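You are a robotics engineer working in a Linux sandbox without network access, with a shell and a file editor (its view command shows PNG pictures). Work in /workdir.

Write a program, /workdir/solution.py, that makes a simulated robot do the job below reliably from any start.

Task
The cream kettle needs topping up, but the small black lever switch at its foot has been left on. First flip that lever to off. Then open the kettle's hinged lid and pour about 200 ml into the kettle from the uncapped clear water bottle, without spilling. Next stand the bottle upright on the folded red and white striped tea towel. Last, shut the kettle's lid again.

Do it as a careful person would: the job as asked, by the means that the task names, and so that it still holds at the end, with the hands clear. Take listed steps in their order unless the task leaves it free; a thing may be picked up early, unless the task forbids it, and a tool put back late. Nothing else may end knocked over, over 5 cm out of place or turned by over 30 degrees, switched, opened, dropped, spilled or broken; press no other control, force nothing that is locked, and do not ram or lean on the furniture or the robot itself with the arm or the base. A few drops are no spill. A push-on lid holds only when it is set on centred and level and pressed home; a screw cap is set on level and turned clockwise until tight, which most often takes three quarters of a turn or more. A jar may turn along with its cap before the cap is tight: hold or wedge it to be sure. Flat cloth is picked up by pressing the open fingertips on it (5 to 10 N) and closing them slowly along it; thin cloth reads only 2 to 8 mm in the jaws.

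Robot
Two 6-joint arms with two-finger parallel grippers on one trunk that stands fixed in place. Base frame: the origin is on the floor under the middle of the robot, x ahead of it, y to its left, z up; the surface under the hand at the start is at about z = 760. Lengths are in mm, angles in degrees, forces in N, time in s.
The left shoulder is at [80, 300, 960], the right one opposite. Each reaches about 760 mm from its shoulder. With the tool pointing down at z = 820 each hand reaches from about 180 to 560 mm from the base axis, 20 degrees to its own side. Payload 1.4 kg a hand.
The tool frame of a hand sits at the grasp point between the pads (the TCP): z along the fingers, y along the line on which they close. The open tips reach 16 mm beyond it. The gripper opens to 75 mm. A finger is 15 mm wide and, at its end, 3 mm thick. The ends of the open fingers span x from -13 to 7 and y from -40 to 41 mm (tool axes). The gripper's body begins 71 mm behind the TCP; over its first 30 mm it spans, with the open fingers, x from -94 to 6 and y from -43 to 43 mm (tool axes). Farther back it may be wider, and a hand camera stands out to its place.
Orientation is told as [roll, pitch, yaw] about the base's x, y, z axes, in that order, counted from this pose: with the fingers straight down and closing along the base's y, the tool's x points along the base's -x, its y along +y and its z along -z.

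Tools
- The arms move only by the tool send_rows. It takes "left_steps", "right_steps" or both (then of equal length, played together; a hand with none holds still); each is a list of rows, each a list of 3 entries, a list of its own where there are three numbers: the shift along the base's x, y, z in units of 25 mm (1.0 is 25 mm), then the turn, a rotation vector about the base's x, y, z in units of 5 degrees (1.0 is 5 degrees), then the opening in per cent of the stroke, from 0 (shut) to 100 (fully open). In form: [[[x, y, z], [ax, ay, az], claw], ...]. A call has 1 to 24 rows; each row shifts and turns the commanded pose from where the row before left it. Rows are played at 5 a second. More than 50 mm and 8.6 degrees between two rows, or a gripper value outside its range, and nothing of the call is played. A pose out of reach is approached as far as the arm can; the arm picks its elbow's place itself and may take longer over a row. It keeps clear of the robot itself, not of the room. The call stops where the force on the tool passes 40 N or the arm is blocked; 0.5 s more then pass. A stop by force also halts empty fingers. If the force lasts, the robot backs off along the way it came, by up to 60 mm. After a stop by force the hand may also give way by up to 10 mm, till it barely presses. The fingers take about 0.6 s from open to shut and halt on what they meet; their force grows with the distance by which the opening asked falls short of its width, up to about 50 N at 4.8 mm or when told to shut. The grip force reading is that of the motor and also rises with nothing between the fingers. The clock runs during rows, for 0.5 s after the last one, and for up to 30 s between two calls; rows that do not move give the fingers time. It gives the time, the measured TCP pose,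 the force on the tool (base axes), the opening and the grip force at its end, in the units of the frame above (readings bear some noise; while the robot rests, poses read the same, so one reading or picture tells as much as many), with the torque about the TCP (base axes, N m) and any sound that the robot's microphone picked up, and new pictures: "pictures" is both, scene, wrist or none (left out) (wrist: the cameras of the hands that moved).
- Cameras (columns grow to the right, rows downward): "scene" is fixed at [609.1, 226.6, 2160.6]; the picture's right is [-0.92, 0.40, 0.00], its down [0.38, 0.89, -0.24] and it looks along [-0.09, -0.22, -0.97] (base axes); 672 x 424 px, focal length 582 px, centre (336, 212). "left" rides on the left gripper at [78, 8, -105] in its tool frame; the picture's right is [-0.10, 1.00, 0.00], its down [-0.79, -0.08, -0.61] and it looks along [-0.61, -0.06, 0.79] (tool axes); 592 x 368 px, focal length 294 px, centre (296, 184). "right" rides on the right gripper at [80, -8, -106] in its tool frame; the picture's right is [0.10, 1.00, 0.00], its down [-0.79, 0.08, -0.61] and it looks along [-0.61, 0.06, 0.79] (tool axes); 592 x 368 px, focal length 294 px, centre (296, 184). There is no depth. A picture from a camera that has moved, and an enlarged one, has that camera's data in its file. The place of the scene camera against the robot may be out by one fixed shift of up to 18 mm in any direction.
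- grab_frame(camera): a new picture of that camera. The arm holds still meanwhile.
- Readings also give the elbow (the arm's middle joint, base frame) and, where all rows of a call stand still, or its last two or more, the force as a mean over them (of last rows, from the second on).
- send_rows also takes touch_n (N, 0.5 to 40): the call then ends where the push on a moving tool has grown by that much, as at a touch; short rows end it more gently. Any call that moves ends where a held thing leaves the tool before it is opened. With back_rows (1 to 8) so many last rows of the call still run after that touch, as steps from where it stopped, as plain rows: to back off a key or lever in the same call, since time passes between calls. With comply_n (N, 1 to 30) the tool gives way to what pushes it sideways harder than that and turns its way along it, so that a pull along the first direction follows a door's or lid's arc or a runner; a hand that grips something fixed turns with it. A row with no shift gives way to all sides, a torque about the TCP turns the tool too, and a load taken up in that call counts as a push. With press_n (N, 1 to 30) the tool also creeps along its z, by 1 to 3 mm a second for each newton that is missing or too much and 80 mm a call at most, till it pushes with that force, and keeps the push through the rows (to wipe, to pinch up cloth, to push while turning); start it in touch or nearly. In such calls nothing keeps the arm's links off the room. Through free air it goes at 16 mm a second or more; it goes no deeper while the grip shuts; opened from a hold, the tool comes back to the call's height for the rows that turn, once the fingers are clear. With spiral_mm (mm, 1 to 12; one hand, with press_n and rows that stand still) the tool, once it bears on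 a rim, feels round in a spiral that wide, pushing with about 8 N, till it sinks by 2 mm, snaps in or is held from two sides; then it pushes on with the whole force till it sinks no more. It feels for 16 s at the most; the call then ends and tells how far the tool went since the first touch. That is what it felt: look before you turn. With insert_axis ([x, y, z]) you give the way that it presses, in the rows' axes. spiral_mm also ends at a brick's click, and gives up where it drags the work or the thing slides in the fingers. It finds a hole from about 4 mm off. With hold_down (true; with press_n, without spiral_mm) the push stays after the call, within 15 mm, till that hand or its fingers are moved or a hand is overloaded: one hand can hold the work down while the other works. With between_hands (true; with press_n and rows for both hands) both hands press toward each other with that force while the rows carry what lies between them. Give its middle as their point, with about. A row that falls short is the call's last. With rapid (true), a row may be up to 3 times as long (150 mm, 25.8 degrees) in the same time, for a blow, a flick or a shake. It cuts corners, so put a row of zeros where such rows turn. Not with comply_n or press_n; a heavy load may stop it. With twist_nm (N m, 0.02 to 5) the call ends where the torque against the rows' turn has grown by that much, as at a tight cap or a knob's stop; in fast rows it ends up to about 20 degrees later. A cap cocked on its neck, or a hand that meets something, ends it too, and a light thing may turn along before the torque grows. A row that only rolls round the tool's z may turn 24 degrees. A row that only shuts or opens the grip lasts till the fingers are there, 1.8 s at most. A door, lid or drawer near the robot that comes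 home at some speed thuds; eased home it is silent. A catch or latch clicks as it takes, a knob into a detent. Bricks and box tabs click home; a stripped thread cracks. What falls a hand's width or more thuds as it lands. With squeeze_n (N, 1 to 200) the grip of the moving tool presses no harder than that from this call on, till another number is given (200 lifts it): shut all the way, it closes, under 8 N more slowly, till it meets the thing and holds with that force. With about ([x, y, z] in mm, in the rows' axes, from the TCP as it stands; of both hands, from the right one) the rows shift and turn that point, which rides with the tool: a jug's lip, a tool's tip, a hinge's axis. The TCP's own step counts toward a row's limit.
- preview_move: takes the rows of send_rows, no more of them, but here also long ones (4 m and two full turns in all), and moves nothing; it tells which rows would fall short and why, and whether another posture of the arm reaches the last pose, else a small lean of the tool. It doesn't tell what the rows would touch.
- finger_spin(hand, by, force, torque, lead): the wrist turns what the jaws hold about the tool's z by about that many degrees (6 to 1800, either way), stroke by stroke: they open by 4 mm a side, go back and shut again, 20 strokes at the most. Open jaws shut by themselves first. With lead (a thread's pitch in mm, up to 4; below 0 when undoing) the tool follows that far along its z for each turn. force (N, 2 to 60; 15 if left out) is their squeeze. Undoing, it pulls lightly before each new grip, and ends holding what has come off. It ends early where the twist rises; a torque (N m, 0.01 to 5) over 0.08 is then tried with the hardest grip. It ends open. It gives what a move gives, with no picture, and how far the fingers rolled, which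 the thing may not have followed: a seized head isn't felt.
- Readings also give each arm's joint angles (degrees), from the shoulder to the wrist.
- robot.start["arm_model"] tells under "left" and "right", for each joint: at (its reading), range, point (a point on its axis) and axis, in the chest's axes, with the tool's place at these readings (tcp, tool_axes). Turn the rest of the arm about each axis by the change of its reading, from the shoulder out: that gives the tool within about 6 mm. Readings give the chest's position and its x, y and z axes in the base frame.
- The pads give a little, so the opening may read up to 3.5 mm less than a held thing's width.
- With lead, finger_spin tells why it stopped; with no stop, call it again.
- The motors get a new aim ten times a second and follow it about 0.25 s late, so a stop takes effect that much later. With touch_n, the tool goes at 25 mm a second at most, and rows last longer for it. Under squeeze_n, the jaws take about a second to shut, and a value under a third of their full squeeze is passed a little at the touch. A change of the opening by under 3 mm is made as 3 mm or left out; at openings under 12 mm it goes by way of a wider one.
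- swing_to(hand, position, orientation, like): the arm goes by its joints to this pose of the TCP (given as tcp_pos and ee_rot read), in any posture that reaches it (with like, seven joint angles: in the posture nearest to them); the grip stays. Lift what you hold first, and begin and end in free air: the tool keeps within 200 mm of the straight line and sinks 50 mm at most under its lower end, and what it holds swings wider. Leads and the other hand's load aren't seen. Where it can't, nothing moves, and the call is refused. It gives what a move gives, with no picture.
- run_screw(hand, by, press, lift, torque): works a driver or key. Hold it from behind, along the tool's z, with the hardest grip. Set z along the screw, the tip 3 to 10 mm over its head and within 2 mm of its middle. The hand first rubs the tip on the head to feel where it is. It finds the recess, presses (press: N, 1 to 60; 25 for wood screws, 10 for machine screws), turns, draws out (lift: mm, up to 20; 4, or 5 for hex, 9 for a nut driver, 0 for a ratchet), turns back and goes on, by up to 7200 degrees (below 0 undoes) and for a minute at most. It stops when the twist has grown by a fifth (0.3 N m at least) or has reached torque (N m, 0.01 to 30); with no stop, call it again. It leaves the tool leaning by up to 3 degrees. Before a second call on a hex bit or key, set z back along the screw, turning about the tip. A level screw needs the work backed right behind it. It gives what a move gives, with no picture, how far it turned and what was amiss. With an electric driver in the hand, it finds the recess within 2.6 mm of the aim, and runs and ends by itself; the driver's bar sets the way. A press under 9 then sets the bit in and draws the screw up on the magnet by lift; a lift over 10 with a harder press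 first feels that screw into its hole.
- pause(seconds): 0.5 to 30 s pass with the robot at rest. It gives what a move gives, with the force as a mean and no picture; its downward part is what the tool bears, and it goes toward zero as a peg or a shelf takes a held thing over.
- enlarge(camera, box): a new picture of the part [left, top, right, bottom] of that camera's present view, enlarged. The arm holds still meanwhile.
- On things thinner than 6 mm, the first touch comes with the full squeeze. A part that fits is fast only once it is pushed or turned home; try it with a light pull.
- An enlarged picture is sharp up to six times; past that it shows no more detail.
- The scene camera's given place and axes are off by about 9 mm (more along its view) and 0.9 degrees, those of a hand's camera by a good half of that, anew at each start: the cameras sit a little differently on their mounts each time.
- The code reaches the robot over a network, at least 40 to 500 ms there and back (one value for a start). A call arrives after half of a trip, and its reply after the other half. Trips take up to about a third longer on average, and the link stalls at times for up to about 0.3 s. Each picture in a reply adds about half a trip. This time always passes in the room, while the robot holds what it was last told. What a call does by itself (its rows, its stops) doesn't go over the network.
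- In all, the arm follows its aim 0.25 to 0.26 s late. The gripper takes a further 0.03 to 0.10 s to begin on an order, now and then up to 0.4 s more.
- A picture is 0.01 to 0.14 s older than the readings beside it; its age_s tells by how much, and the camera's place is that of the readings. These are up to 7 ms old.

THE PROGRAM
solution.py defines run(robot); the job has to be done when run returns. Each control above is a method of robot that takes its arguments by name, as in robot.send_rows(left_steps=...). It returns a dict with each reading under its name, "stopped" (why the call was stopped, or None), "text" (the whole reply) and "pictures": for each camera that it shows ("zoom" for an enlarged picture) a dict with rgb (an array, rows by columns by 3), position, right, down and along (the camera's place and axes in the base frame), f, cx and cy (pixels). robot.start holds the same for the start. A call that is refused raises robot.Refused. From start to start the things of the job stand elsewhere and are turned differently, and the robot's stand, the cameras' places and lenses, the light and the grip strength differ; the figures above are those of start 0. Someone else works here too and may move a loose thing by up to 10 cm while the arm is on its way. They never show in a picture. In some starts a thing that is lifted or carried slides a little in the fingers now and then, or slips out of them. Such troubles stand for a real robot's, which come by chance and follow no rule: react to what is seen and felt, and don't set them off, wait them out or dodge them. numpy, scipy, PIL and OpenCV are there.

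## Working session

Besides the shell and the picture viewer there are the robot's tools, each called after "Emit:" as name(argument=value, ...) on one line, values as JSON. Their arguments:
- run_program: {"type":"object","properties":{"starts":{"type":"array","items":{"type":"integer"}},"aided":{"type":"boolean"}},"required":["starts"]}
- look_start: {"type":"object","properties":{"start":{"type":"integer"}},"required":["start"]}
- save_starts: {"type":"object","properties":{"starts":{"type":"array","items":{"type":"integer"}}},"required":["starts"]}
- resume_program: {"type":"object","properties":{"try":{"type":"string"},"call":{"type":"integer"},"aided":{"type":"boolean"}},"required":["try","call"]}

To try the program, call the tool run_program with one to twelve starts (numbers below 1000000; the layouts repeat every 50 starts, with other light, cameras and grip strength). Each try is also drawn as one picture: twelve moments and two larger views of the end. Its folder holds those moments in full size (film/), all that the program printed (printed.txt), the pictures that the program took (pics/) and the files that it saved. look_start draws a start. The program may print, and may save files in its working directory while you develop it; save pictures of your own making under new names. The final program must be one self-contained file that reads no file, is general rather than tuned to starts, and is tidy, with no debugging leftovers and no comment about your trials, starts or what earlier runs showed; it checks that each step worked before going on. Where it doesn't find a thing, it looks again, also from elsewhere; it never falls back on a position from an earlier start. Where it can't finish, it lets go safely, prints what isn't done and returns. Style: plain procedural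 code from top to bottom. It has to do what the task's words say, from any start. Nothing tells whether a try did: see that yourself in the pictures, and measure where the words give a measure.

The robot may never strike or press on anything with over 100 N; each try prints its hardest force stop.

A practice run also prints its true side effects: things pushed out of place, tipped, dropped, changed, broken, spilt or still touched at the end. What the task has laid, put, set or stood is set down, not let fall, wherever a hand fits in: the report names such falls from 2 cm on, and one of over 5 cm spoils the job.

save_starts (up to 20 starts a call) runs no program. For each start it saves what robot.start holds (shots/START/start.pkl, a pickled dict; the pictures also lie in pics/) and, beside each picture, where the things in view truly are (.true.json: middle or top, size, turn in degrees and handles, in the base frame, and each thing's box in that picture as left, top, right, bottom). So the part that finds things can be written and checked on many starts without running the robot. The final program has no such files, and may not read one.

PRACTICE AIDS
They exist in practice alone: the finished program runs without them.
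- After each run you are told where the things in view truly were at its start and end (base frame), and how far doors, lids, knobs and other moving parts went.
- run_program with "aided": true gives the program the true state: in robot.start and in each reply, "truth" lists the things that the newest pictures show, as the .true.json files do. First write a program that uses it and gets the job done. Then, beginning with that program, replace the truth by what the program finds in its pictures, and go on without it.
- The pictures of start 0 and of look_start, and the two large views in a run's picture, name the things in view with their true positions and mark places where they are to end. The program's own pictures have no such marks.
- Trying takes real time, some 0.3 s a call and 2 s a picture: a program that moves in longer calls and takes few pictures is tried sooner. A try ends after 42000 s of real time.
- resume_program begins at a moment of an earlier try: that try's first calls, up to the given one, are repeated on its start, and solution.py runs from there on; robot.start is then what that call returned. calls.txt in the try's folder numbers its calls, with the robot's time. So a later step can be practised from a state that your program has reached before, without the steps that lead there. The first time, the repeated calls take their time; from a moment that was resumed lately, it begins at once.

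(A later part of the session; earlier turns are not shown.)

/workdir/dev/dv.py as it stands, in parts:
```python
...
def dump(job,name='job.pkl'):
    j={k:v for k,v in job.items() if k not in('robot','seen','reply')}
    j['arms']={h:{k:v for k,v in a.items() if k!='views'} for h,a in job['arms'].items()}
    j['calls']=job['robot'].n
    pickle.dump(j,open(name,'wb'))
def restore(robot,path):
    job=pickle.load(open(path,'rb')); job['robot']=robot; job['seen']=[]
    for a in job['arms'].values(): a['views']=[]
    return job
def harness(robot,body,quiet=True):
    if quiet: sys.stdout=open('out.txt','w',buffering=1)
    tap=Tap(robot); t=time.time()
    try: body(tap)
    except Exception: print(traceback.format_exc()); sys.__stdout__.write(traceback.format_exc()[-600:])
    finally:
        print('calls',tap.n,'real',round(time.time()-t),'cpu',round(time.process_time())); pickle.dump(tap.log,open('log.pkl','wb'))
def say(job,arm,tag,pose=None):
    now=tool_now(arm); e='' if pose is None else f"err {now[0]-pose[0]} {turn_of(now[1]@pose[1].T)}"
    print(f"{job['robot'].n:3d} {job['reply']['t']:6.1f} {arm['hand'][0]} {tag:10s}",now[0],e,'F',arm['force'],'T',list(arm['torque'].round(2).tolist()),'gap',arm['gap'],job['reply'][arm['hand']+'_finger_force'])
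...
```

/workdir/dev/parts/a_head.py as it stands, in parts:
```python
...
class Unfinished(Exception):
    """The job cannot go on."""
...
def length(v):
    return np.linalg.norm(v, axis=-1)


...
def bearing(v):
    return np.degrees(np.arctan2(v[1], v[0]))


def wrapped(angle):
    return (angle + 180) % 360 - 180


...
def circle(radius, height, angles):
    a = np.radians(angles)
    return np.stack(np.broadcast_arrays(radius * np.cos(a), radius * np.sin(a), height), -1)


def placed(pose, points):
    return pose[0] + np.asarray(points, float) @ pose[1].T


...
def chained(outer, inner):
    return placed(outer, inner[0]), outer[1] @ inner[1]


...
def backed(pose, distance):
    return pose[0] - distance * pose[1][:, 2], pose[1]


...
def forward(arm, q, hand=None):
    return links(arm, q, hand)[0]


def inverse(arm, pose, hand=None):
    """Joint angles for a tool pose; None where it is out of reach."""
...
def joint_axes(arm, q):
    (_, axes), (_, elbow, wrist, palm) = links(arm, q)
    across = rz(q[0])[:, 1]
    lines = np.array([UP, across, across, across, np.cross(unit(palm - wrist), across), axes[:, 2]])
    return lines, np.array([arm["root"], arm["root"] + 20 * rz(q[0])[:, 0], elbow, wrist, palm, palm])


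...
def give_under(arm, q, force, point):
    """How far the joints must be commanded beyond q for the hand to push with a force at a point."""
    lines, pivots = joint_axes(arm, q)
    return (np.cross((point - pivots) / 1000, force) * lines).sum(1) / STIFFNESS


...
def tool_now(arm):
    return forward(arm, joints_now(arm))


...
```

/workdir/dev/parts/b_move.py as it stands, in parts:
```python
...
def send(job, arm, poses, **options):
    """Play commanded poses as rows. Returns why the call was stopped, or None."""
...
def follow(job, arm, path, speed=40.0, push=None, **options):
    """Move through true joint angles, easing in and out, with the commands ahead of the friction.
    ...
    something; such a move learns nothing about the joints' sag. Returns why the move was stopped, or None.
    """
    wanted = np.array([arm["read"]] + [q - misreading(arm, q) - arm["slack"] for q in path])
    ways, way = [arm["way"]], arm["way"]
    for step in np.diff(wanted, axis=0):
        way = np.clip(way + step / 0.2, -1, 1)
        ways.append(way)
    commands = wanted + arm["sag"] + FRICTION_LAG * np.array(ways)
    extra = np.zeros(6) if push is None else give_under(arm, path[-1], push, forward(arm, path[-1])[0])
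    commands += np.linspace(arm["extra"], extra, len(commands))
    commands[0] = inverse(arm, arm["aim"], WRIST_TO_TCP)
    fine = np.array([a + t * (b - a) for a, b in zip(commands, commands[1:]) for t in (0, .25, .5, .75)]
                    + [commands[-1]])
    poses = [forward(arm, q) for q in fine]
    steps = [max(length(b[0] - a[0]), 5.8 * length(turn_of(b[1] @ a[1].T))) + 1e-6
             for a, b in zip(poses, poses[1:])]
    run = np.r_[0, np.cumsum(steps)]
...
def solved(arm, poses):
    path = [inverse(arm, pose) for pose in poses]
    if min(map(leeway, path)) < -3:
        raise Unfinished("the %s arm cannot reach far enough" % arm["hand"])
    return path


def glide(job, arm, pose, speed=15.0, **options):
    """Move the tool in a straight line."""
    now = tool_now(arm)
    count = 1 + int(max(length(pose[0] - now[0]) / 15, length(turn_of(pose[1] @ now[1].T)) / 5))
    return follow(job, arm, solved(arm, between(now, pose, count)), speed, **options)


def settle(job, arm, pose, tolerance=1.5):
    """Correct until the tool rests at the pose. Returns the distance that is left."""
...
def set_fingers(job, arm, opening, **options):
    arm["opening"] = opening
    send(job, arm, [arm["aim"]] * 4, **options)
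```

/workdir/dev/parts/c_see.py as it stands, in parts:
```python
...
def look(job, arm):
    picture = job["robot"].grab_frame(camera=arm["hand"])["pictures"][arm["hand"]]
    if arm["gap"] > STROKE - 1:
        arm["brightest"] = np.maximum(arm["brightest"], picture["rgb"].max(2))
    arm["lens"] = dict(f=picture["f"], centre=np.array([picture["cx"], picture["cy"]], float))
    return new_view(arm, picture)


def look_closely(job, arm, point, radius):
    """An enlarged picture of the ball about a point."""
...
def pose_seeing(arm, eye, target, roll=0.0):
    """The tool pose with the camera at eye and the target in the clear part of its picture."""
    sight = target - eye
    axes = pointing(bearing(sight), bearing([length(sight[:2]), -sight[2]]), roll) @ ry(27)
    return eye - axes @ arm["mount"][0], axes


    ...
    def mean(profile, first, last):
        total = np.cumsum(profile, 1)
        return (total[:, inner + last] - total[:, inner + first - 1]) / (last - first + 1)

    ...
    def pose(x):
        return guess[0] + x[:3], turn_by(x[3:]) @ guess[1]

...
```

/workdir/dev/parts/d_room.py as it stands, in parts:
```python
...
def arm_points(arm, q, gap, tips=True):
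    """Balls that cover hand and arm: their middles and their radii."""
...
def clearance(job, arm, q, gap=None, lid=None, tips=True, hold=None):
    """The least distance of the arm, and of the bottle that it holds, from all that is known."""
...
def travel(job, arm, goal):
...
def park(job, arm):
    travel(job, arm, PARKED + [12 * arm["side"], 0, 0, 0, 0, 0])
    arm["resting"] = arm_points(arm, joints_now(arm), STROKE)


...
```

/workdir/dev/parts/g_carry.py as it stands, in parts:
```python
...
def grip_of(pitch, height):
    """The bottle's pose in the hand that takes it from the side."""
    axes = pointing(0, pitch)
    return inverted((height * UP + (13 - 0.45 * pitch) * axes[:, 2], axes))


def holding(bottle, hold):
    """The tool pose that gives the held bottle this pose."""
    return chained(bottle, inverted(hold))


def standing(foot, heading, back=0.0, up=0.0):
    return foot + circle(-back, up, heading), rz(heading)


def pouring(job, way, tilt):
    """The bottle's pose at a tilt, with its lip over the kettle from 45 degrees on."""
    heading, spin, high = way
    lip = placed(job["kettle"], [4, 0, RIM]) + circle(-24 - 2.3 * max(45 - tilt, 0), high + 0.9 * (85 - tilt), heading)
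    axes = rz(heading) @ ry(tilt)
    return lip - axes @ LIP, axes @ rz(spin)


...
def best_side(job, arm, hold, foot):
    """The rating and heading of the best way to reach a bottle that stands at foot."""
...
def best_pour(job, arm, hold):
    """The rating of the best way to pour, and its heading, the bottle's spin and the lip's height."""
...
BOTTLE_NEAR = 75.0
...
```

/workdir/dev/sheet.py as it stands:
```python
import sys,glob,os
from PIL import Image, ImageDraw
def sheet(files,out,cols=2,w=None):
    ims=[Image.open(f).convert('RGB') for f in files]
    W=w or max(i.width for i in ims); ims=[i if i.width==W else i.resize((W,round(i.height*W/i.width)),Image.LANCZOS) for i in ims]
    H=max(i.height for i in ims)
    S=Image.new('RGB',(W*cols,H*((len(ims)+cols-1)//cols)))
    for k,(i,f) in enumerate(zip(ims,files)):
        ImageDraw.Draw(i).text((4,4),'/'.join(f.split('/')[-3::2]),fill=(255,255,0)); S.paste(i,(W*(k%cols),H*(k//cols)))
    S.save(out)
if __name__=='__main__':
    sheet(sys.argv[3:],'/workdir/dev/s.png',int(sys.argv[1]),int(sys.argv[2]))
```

```bash
cd /workdir; python3 - <<'E'
import re
p='dev/parts/b_move.py'; s=open(p).read()
s=s.replace("""    extra = np.zeros(6) if push is None""","""    commands[1:] += [give_under(arm, q, 9.81 * arm["load"] * UP, forward(arm, q)[0]) for q in path]
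    extra = np.zeros(6) if push is None""")
open(p,'w').write(s)
E
cat >> dev/parts/g_carry.py <<'E'


def bottle_now(arm):
    return chained(tool_now(arm), arm["hold"])


def carry(job, arm, goal):
    """Take the bottle upright to a pose, swinging it round the shoulder."""
    def polar(pose):
        offset = pose[0] - arm["root"]
        return np.array([length(offset[:2]), bearing(offset), offset[2],
                         wrapped(bearing(pose[1][:, 0]) - bearing(offset))])

    start, end = polar(bottle_now(arm)), polar(goal)
    for inward, upward in sorted(itertools.product((0, 50, 100, 150, -50), (0, 60, 140)), key=lambda x: abs(x[0]) + x[1]):
        t = np.linspace(0, 1, 25)[:, None]
        places = start + t * (end - start) + np.minimum(1, 4 * np.minimum(t, 1 - t)) * [-inward, 0, upward, 0]
        path = [inverse(arm, holding((arm["root"] + circle(out, z, swing), rz(swing + turn)), arm["hold"]))
                for out, swing, z, turn in places]
        if min(map(leeway, path)) > 0:
            room = [clearance(job, arm, q, arm["gap"], hold=arm["hold"]) for q in path]
            if min(room) > min(20, room[0] - 4, room[-1] - 4):
                return follow(job, arm, path[1:], 20)
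    raise Unfinished("no clear way for the bottle")
E
cat > solution.py <<'E'
import sys; sys.path.insert(0,'/workdir/dev')
from dv import *
def body(robot):
    job=restore(robot,'/workdir/runs/015_start0/job2.pkl'); job['reply']=robot.start
    K=job['kettle']; R=job['arms']['right']; Lf=job['arms']['left']
    print('kettle',K[0])
    set_fingers(job,R,44); glide(job,R,backed(tool_now(R),70),15); job['lid']=82.; set_fingers(job,R,75); park(job,R)
    job['bottle']=np.array([534,203,760.])+(K[0]-[702,-110,760]); job['towel']=np.array([405,-193,777.])
    arm,obs=Lf,R
    hold=grip_of(20,92); heading=best_side(job,arm,hold,job['bottle'])[1]; r,way=best_pour(job,arm,hold); put=best_side(job,arm,hold,job['towel'])
    print(heading,r,way,put)
    def weigh(tag):
        c=inverse(arm,arm['aim'],WRIST_TO_TCP); out=[]
        for s in (1,-1,1,-1,1):
            a=inverse(arm,arm['aim'],WRIST_TO_TCP); b=c+s*np.array([0,.9,.9,.9,0,0])
            send(job,arm,[forward(arm,a+(b-a)*t,WRIST_TO_TCP) for t in (.2,.4,.6,.8,1,1,1,1)])
            lines_,piv=joint_axes(arm,arm['read']); p=tool_now(arm)[0]; F=np.array(job['reply'][arm['hand']+'_mean force'])
            tau=((np.cross((p-piv)/1000,F)+arm['torque'])*lines_).sum(1)
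            out.append(np.r_[b-arm['read'],tau,F[2]])
        out=np.array(out)[1:]
        with np.printoptions(precision=3):
            print('WEIGH',tag,robot.n,'defl',out[:,:6].mean(0),'tau',out[:,6:12].mean(0),'Fz',out[:,12].mean(),'unit',give_under(arm,arm['read'],UP,tool_now(arm)[0])); print('    ',out[:,1:4].ravel())
        send(job,arm,[forward(arm,c,WRIST_TO_TCP)]*2)
    p0=holding(pouring(job,way,0),hold)
    travel(job,arm,inverse(arm,p0)); settle(job,arm,p0); weigh('empty')
    B=job['bottle']
    pre=holding(standing(B,heading,BOTTLE_NEAR+25,15),hold); travel(job,arm,inverse(arm,pre)); settle(job,arm,pre); say(job,arm,'pre',pre)
    look(job,arm); print(robot.truth['water bottle']); look_closely(job,arm,B+[0,0,130],50); look_closely(job,arm,B+[0,0,196],30)
    B=np.r_[robot.truth['water bottle']['centre'][:2],760.]+(K[0]-[702,-110,760]); job['bottle']=B
    for back in (BOTTLE_NEAR,40,0):
        p=holding(standing(B,heading,back,0),hold); glide(job,arm,p,10); settle(job,arm,p); say(job,arm,f'b{back}',p); look(job,arm)
    set_fingers(job,arm,0,squeeze_n=20); set_fingers(job,arm,0); say(job,arm,'grip',p); look(job,arm); print(robot.truth['water bottle'])
    arm['hold']=hold; arm['load']=.42
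    p=holding(standing(B,heading,0,45),hold); glide(job,arm,p,8); say(job,arm,'lift',p); settle(job,arm,p); say(job,arm,'lift',p); look(job,arm); print(robot.truth['water bottle'])
    carry(job,arm,pouring(job,way,0)); settle(job,arm,p0); say(job,arm,'p0',p0); weigh('full'); settle(job,arm,p0); weigh('full')
    tgt=placed(K,[20,0,260]); q=inverse(obs,pose_seeing(obs,np.array([380,-190,1090.]),tgt)); print(q); travel(job,obs,q); obs['resting']=arm_points(obs,q,75)
    dump(job)
    cur=0
    def tilt(t):
        nonlocal cur
        follow(job,arm,solved(arm,[holding(pouring(job,way,x),hold) for x in np.linspace(cur,t,2+int(abs(t-cur)/5))[1:]]),15); cur=t
        p=holding(pouring(job,way,t),hold); say(job,arm,f't{t}',p)
    look(job,obs)
    for t in (45,55,60,64,67,70,73,76):
        tilt(t); look(job,obs); look_closely(job,obs,placed(bottle_now(arm),[0,0,180]),75); look(job,arm); print('     ',robot.truth['water bottle'], np.degrees(np.arccos(bottle_now(arm)[1][2,2])))
    robot.pause(seconds=4); look_closely(job,obs,placed(bottle_now(arm),[0,0,180]),75)
    tilt(0); settle(job,arm,p0); weigh('after76'); look(job,obs); look(job,arm)
    dump(job,'job2.pkl')
def run(robot): harness(robot,body)
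E
```

```text
(no output)
```

Emit:
resume_program(try="015_start0", call=203, aided=true)

```text
start 0: the program ran to its end; ended at 410 s after 5 calls; force stops 0; side effects: none; picture: runs/016_start0/film.png
truly, at the start (base frame, mm): kettle switch middle [604.0, -165.0, 789.0], turned to 14.0 degrees (shut 0.0, open 14.0); kettle lid middle [701.0, -113.0, 975.0], turned to -0.0 degrees (shut 0.0, open 82.0); water bottle middle [534.0, 203.0, 866.0], turned 98.0 degrees; kettle middle [700.0, -141.0, 874.0], turned -90.0 degrees; folded tea towel middle [405.0, -193.0, 768.0], turned -27.0 degrees; lid middle [450.0, -350.0, 766.0], turned -90.0 degrees; lid middle [400.0, -500.0, 913.0], turned -90.0 degrees; coffee jar middle [400.0, -500.0, 841.0], turned -90.0 degrees; dial middle [530.0, -450.0, 808.0], turned to 0.0 degrees (shut 0.0, open 355.0); kitchen timer middle [530.0, -450.0, 777.0], turned -90.0 degrees; teaspoon middle [590.0, -220.0, 767.0], turned -78.0 degrees; sponge middle [640.0, -510.0, 776.0]; kettle base middle [700.0, -110.0, 771.0], turned -90.0 degrees; mobile phone middle [625.0, 575.0, 765.0], turned 76.0 degrees; table ironing board middle [765.0, 250.0, 768.0], turned -90.0 degrees; creased handkerchief middle [768.0, 247.0, 777.0], its own corners [[626.0, 385.0, 778.0], [628.0, 126.0, 780.0], [893.0, 120.0, 777.0], [891.0, 379.0, 781.0]], 100% lying open
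truly, at the end (base frame, mm): kettle switch middle [606.0, -166.0, 798.0], turned to 0.0 degrees (shut 0.0, open 14.0); kettle lid middle [703.0, -164.0, 1032.0], turned to 82.0 degrees (shut 0.0, open 82.0); water bottle middle [534.0, 203.0, 866.0], turned 98.0 degrees; kettle middle [703.0, -142.0, 874.0], turned -90.0 degrees; folded tea towel middle [405.0, -193.0, 768.0], turned -27.0 degrees; lid middle [400.0, -500.0, 913.0], turned -90.0 degrees; coffee jar middle [400.0, -500.0, 841.0], turned -90.0 degrees; lid middle [450.0, -350.0, 766.0], turned -90.0 degrees; dial middle [530.0, -450.0, 808.0], turned to 0.0 degrees (shut 0.0, open 355.0); kitchen timer middle [530.0, -450.0, 777.0], turned -90.0 degrees
truly, parts that move: kettle switch turns from 0 (shut) to 14 (open) degrees: 14 at the start, 0 to 14 on the way, 0 at the end; kettle lid turns from 0 (shut) to 82 (open) degrees: -0 at the start, -0 to 82 on the way, 82 at the end; dial turns from 0 (shut) to 355 (open) degrees: 0 at the start, 0 to 0 on the way, 0 at the end; spray bottle trigger turns from 0 (shut) to 20 (open) degrees: -0 at the start, -0 to -0 on the way, -0 at the end; desk fan vanes turns from 0 (shut) to 180 (open) degrees: 0 at the start, 0 to 0 on the way, 0 at the end; desk fan speed dial turns from 0 (shut) to 120 (open) degrees: 0 at the start, 0 to 0 on the way, 0 at the end
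Traceback (most recent call last):
  File "/workdir/dev/dv.py", line 34, in harness
    try: body(tap)
         ~~~~^^^^^
  File "solution.py", line 24, in body
    p0=holding(pouring(job,way,0),hold)
               ~~~~~~~^^^^^^^^^^^
  File "/workdir/dev/parts/g_carry.py", line 22, in pouring
    heading, spin, high = way
    ^^^^^^^^^^^^^^^^^^^
TypeError: cannot unpack non-iterable NoneType object
```

```bash
cd /workdir; sed -i 's/arm,obs=Lf,R/arm,obs=R,Lf/; s/np.array(\[380,-190,1090.\])/np.array([470,230,1110.])/' solution.py
```

```text
(no output)
```

Emit:
resume_program(try="015_start0", call=203, aided=true)

```text
start 0: the program ran to its end; ended at 589 s after 121 calls; force stops 0; side effects: water is still touched; picture: runs/017_start0/film.png
truly, at the start (base frame, mm): kettle switch middle [604.0, -165.0, 789.0], turned to 14.0 degrees (shut 0.0, open 14.0); kettle lid middle [701.0, -113.0, 975.0], turned to -0.0 degrees (shut 0.0, open 82.0); water bottle middle [534.0, 203.0, 866.0], turned 98.0 degrees; kettle middle [700.0, -141.0, 874.0], turned -90.0 degrees; folded tea towel middle [405.0, -193.0, 768.0], turned -27.0 degrees; lid middle [450.0, -350.0, 766.0], turned -90.0 degrees; lid middle [400.0, -500.0, 913.0], turned -90.0 degrees; coffee jar middle [400.0, -500.0, 841.0], turned -90.0 degrees; dial middle [530.0, -450.0, 808.0], turned to 0.0 degrees (shut 0.0, open 355.0); kitchen timer middle [530.0, -450.0, 777.0], turned -90.0 degrees; teaspoon middle [590.0, -220.0, 767.0], turned -78.0 degrees; sponge middle [640.0, -510.0, 776.0]; kettle base middle [700.0, -110.0, 771.0], turned -90.0 degrees; mobile phone middle [625.0, 575.0, 765.0], turned 76.0 degrees; table ironing board middle [765.0, 250.0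, 768.0], turned -90.0 degrees; creased handkerchief middle [768.0, 247.0, 777.0], its own corners [[626.0, 385.0, 778.0], [628.0, 126.0, 780.0], [893.0, 120.0, 777.0], [891.0, 379.0, 781.0]], 100% lying open
truly, at the end (base frame, mm): kettle switch middle [606.0, -166.0, 798.0], turned to 0.0 degrees (shut 0.0, open 14.0); kettle lid middle [703.0, -164.0, 1032.0], turned to 82.0 degrees (shut 0.0, open 82.0); water bottle middle [620.0, 12.0, 1013.0], turned 88.0 degrees; kettle middle [703.0, -142.0, 874.0], turned -90.0 degrees; folded tea towel middle [405.0, -193.0, 768.0], turned -27.0 degrees; kettle base middle [700.0, -110.0, 771.0], turned -90.0 degrees; kettle cord middle [863.0, -109.0, 791.0]; teaspoon middle [590.0, -220.0, 767.0], turned -78.0 degrees; creased handkerchief middle [768.0, 247.0, 777.0], its own corners [[626.0, 385.0, 778.0], [628.0, 126.0, 780.0], [893.0, 120.0, 777.0], [891.0, 379.0, 781.0]], 100% lying open; table ironing board middle [765.0, 250.0, 768.0], turned -90.0 degrees; kettle plug middle [990.0, -15.0, 781.0], turned -88.0 degrees
truly, parts that move: kettle switch turns from 0 (shut) to 14 (open) degrees: 14 at the start, 0 to 14 on the way, 0 at the end; kettle lid turns from 0 (shut) to 82 (open) degrees: -0 at the start, -0 to 82 on the way, 82 at the end; dial turns from 0 (shut) to 355 (open) degrees: 0 at the start, 0 to 0 on the way, 0 at the end; spray bottle trigger turns from 0 (shut) to 20 (open) degrees: -0 at the start, -0 to -0 on the way, -0 at the end; desk fan vanes turns from 0 (shut) to 180 (open) degrees: 0 at the start, 0 to 0 on the way, 0 at the end; desk fan speed dial turns from 0 (shut) to 120 (open) degrees: 0 at the start, 0 to 0 on the way, 0 at the end
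```

```bash
cd /workdir; cat runs/017_start0/out.txt | cut -c1-230; ls runs/017_start0/pics/*.png | xargs -n1 basename | tr '\n' ' '
```

```text
kettle [ 704.8 -110.9  757.3]
44 11.767419107499677 (np.float64(303.73134768035084), 90, 75) (np.float64(18.57436705303251), 60)
WEIGH empty 17 defl [-0.086  0.044 -0.749  0.574  0.037  0.047] tau [ 0.117  0.252  0.195  0.102  0.012 -0.007] Fz -0.3600000000000001 unit [ 0.    -0.449 -0.328 -0.997  0.043  0.016]
     [-0.835 -1.257  0.157  0.769 -0.009  0.802 -0.718 -1.255  0.351  0.959 -0.475  0.985]
 25  446.7 r pre        [467.5 134.6 861.2] err [-0.1 -0.7 -1.8] [-0.1 -0.  -0. ] F [-0.2  1.  -3.2] T [0.04, -0.01, -0.02] gap 74.9 0.0
{'name': 'water bottle', 'centre': [534.0, 203.0, 866.0], 'size': [64.0, 64.0, 213.0], 'yaw': 98.0, 'tilt': 0, 'foot_top_z': [760.0, 973.0]}
 31  452.0 r b75.0      [485.6 152.7 847.8] err [ 0.   0.  -0.1] [ 0. -0.  0.] F [-2.8 -3.4  1.9] T [0.04, 0.0, -0.02] gap 74.9 0.1
 34  455.5 r b40        [511.  177.2 847.6] err [ 0.3  0.2 -0.3] [-0.1 -0.1  0.3] F [-7.6 -7.1  2.7] T [0.08, -0.07, -0.08] gap 74.9 0.1
 36  457.8 r b0         [538.7 203.9 848.2] err [-0.8 -0.8  0.3] [-0.   0.1  0.2] F [-7.5 -9.2  2.9] T [0.05, -0.09, 0.0] gap 74.9 0.0
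 39  461.9 r grip       [538.2 203.2 847.3] err [-1.4 -1.5 -0.6] [-0.3  0.5 -0. ] F [-3.3 -2.   2.2] T [-0.1, 0.05, -0.03] gap 57.4 17.4
{'name': 'water bottle', 'centre': [534.0, 203.0, 867.0], 'size': [64.0, 64.0, 213.0], 'yaw': 98.0, 'tilt': 0, 'foot_top_z': [760.0, 973.0]}
 41  467.2 r lift       [538.3 201.9 873.6] err [ -1.2  -2.9 -19.4] [-1.8  1.6  0. ] F [-0.7  0.1 -7.5] T [0.07, -0.05, -0.02] gap 57.4 18.0
 46  479.9 r lift       [539.  203.7 899.9] err [-0.5 -1.1  6.9] [ 0.3 -0.3  0. ] F [-11.5 -12.3  -1.8] T [0.01, -0.03, -0.04] gap 57.4 17.4
{'name': 'water bottle', 'centre': [533.0, 204.0, 919.0], 'size': [64.0, 64.0, 213.0], 'yaw': 98.0, 'tilt': 2, 'foot_top_z': [811.0, 1026.0]}
 52  489.8 r p0         [630.6  11.3 997.3] err [ 0.2  0.  -1.2] [-0. -0. -0.] F [ 7.6  3.8 -3.3] T [-0.05, 0.09, 0.0] gap 57.4 18.3
WEIGH full 57 defl [-0.325 -1.002  4.097 -1.982 -0.152 -1.58 ] tau [ 0.118  3.109  1.937  0.791 -0.037 -0.03 ] Fz -4.925 unit [ 0.    -0.448 -0.328 -0.999  0.041  0.015]
     [-1.963  4.221 -2.333 -0.089  3.171 -1.286 -1.894  5.059 -2.943 -0.06   3.939 -1.365]
WEIGH full 68 defl [-0.171  0.744  2.619 -1.294 -0.15  -1.675] tau [-0.023  2.655  2.495  1.282  0.024  0.015] Fz -4.465 unit [ 0.    -0.445 -0.324 -0.976  0.045  0.009]
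     [ 0.13   2.892 -1.664  1.55   2.516 -0.632 -0.268  3.108 -2.087  1.565  1.961 -0.795]
[-14.4  35.6  38.9  63.  -29.   27.9]
 73  533.0 r t45        [ 640.2   -2.2 1001. ] err [-1.6  3.5 -1.3] [-1.2  2.6 -6.8] F [-9.8 -2.9 -4.5] T [-0.04, -0.09, 0.0] gap 57.6 18.1
      {'name': 'water bottle', 'centre': [640.0, -13.0, 1017.0], 'size': [64.0, 64.0, 213.0], 'yaw': 69.0, 'tilt': 45, 'foot_top_z': [910.0, 1124.0]} 45.30376970643391
 77  536.3 r t55        [ 635.6    2.7 1009.9] err [ 0.5 -1.6 -1.1] [-0.6  2.1 -3.6] F [ 1.6  0.6 -1.7] T [-0.11, 0.04, -0.03] gap 57.6 18.5
      {'name': 'water bottle', 'centre': [637.0, -10.0, 1023.0], 'size': [64.0, 64.0, 213.0], 'yaw': 66.0, 'tilt': 56, 'foot_top_z': [925.0, 1120.0]} 55.58282667622289
 81  538.8 r t60        [ 633.3    6.3 1013.7] err [ 1.  -2.  -2.4] [-0.6  1.1 -2.4] F [-4.4 -1.7 -2. ] T [-0.09, -0.04, 0.0] gap 57.6 18.4
      {'name': 'water bottle', 'centre': [635.0, -6.0, 1025.0], 'size': [64.0, 64.0, 213.0], 'yaw': 64.0, 'tilt': 60, 'foot_top_z': [933.0, 1117.0]} 60.0605398279989
 85  541.0 r t64        [ 635.4    6.9 1018.9] err [ 4.8 -4.2 -1.5] [-1.2  0.8 -2.8] F [-7.6 -1.4 -4.4] T [-0.09, 0.05, -0.05] gap 57.6 18.1
      {'name': 'water bottle', 'centre': [637.0, -6.0, 1030.0], 'size': [64.0, 64.0, 213.0], 'yaw': 61.0, 'tilt': 63, 'foot_top_z': [942.0, 1117.0]} 63.461217735046795
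 89  543.1 r t67        [ 636.6    8.6 1025.6] err [ 7.2 -4.2  1.8] [-1.1 -0.  -3.1] F [ 0.9  0.9 -2.9] T [-0.09, 0.04, -0.04] gap 57.6 18.6
      {'name': 'water bottle', 'centre': [639.0, -4.0, 1035.0], 'size': [64.0, 64.0, 213.0], 'yaw': 59.0, 'tilt': 66, 'foot_top_z': [952.0, 1119.0]} 66.09643830093253
 93  545.8 r t70        [ 630.6   16.9 1053. ] err [ 2.2  2.7 25.8] [ 2.6 -3.7  0.2] F [-0.4 -0.2 -3.3] T [-0.12, 0.05, -0.09] gap 57.6 17.9
      {'name': 'water bottle', 'centre': [634.0, 2.0, 1061.0], 'size': [64.0, 64.0, 213.0], 'yaw': 60.0, 'tilt': 70, 'foot_top_z': [984.0, 1138.0]} 70.12592301082748
 97  548.2 r t73        [ 629.1   16.1 1048.6] err [ 1.5  0.7 17.7] [ 1.4 -2.7 -0.1] F [ 1.4  1.1 -3.2] T [-0.04, -0.12, 0.02] gap 57.6 18.6
      {'name': 'water bottle', 'centre': [632.0, 2.0, 1056.0], 'size': [64.0, 64.0, 213.0], 'yaw': 56.0, 'tilt': 73, 'foot_top_z': [983.0, 1130.0]} 72.6791619188831
101  550.5 r t76        [ 627.    15.7 1040.4] err [-0.  -0.7  6. ] [ 0.3 -0.7 -0.4] F [ 0.2  0.4 -2.7] T [-0.08, -0.03, -0.01] gap 57.6 18.5
      {'name': 'water bottle', 'centre': [630.0, 2.0, 1046.0], 'size': [64.0, 64.0, 213.0], 'yaw': 51.0, 'tilt': 76, 'foot_top_z': [977.0, 1115.0]} 75.84031251105506
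108  567.2 r t0         [622.8   1.9 979.3] err [ -7.6  -9.3 -19.2] [-3.6  5.4  5.9] F [-6.7 -3.1 -8.2] T [0.11, -0.1, -0.02] gap 57.4 17.7
WEIGH after76 118 defl [ 1.627 -0.903  2.903 -8.382 -6.833  2.467] tau [ 0.004  2.618  2.22   1.095  0.017 -0.003] Fz -4.315 unit [ 0.    -0.448 -0.327 -0.992  0.043  0.01 ]
     [-1.678  2.416 -8.609 -0.127  3.421 -8.287 -1.8    3.539 -9.205 -0.005  2.237 -7.429]
calls 121 real 1153 cpu 2
243_right.png 271_right.png 272_zoom.png 273_zoom.png 277_right.png 280_right.png 282_right.png 285_right.png 293_right.png 319_left.png 322_left.png 323_zoom.png 324_right.png 326_left.png 327_zoom.png 328_right.png 330_left.png 331_zoom.png 332_right.png 334_left.png 335_zoom.png 336_right.png 338_left.png 339_zoom.png 340_right.png 342_left.png 343_zoom.png 344_right.png 347_left.png 348_zoom.png 349_right.png 351_left.png 352_zoom.png 353_right.png 355_zoom.png 370_left.png 371_right.png 
```

```bash
cd /workdir/runs/017_start0/pics; ls -l --time-style=full-iso *.png | awk '{print $7,$9}' | cut -c1-8,19- | tr '\n' ';'; python3 /workdir/dev/sheet.py 3 592 271_right.png 282_right.png 293_right.png 319_left.png 323_zoom.png 335_zoom.png 339_zoom.png 343_zoom.png 348_zoom.png 352_zoom.png 355_zoom.png 353_right.png
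```

```text
00:00:00 243_right.png;00:00:00 271_right.png;00:00:00 272_zoom.png;00:00:00 273_zoom.png;00:00:00 277_right.png;00:00:00 280_right.png;00:00:00 282_right.png;00:00:00 285_right.png;00:00:00 293_right.png;00:00:00 319_left.png;00:00:00 322_left.png;00:00:00 323_zoom.png;00:00:00 324_right.png;00:00:00 326_left.png;00:00:00 327_zoom.png;00:00:00 328_right.png;00:00:00 330_left.png;00:00:00 331_zoom.png;00:00:00 332_right.png;00:00:00 334_left.png;00:00:00 335_zoom.png;00:00:00 336_right.png;00:00:00 338_left.png;00:00:00 339_zoom.png;00:00:00 340_right.png;00:00:00 342_left.png;00:00:00 343_zoom.png;00:00:00 344_right.png;00:00:00 347_left.png;00:00:00 348_zoom.png;00:00:00 349_right.png;00:00:00 351_left.png;00:00:00 352_zoom.png;00:00:00 353_right.png;00:00:00 355_zoom.png;00:00:00 370_left.png;00:00:00 371_right.png;
```

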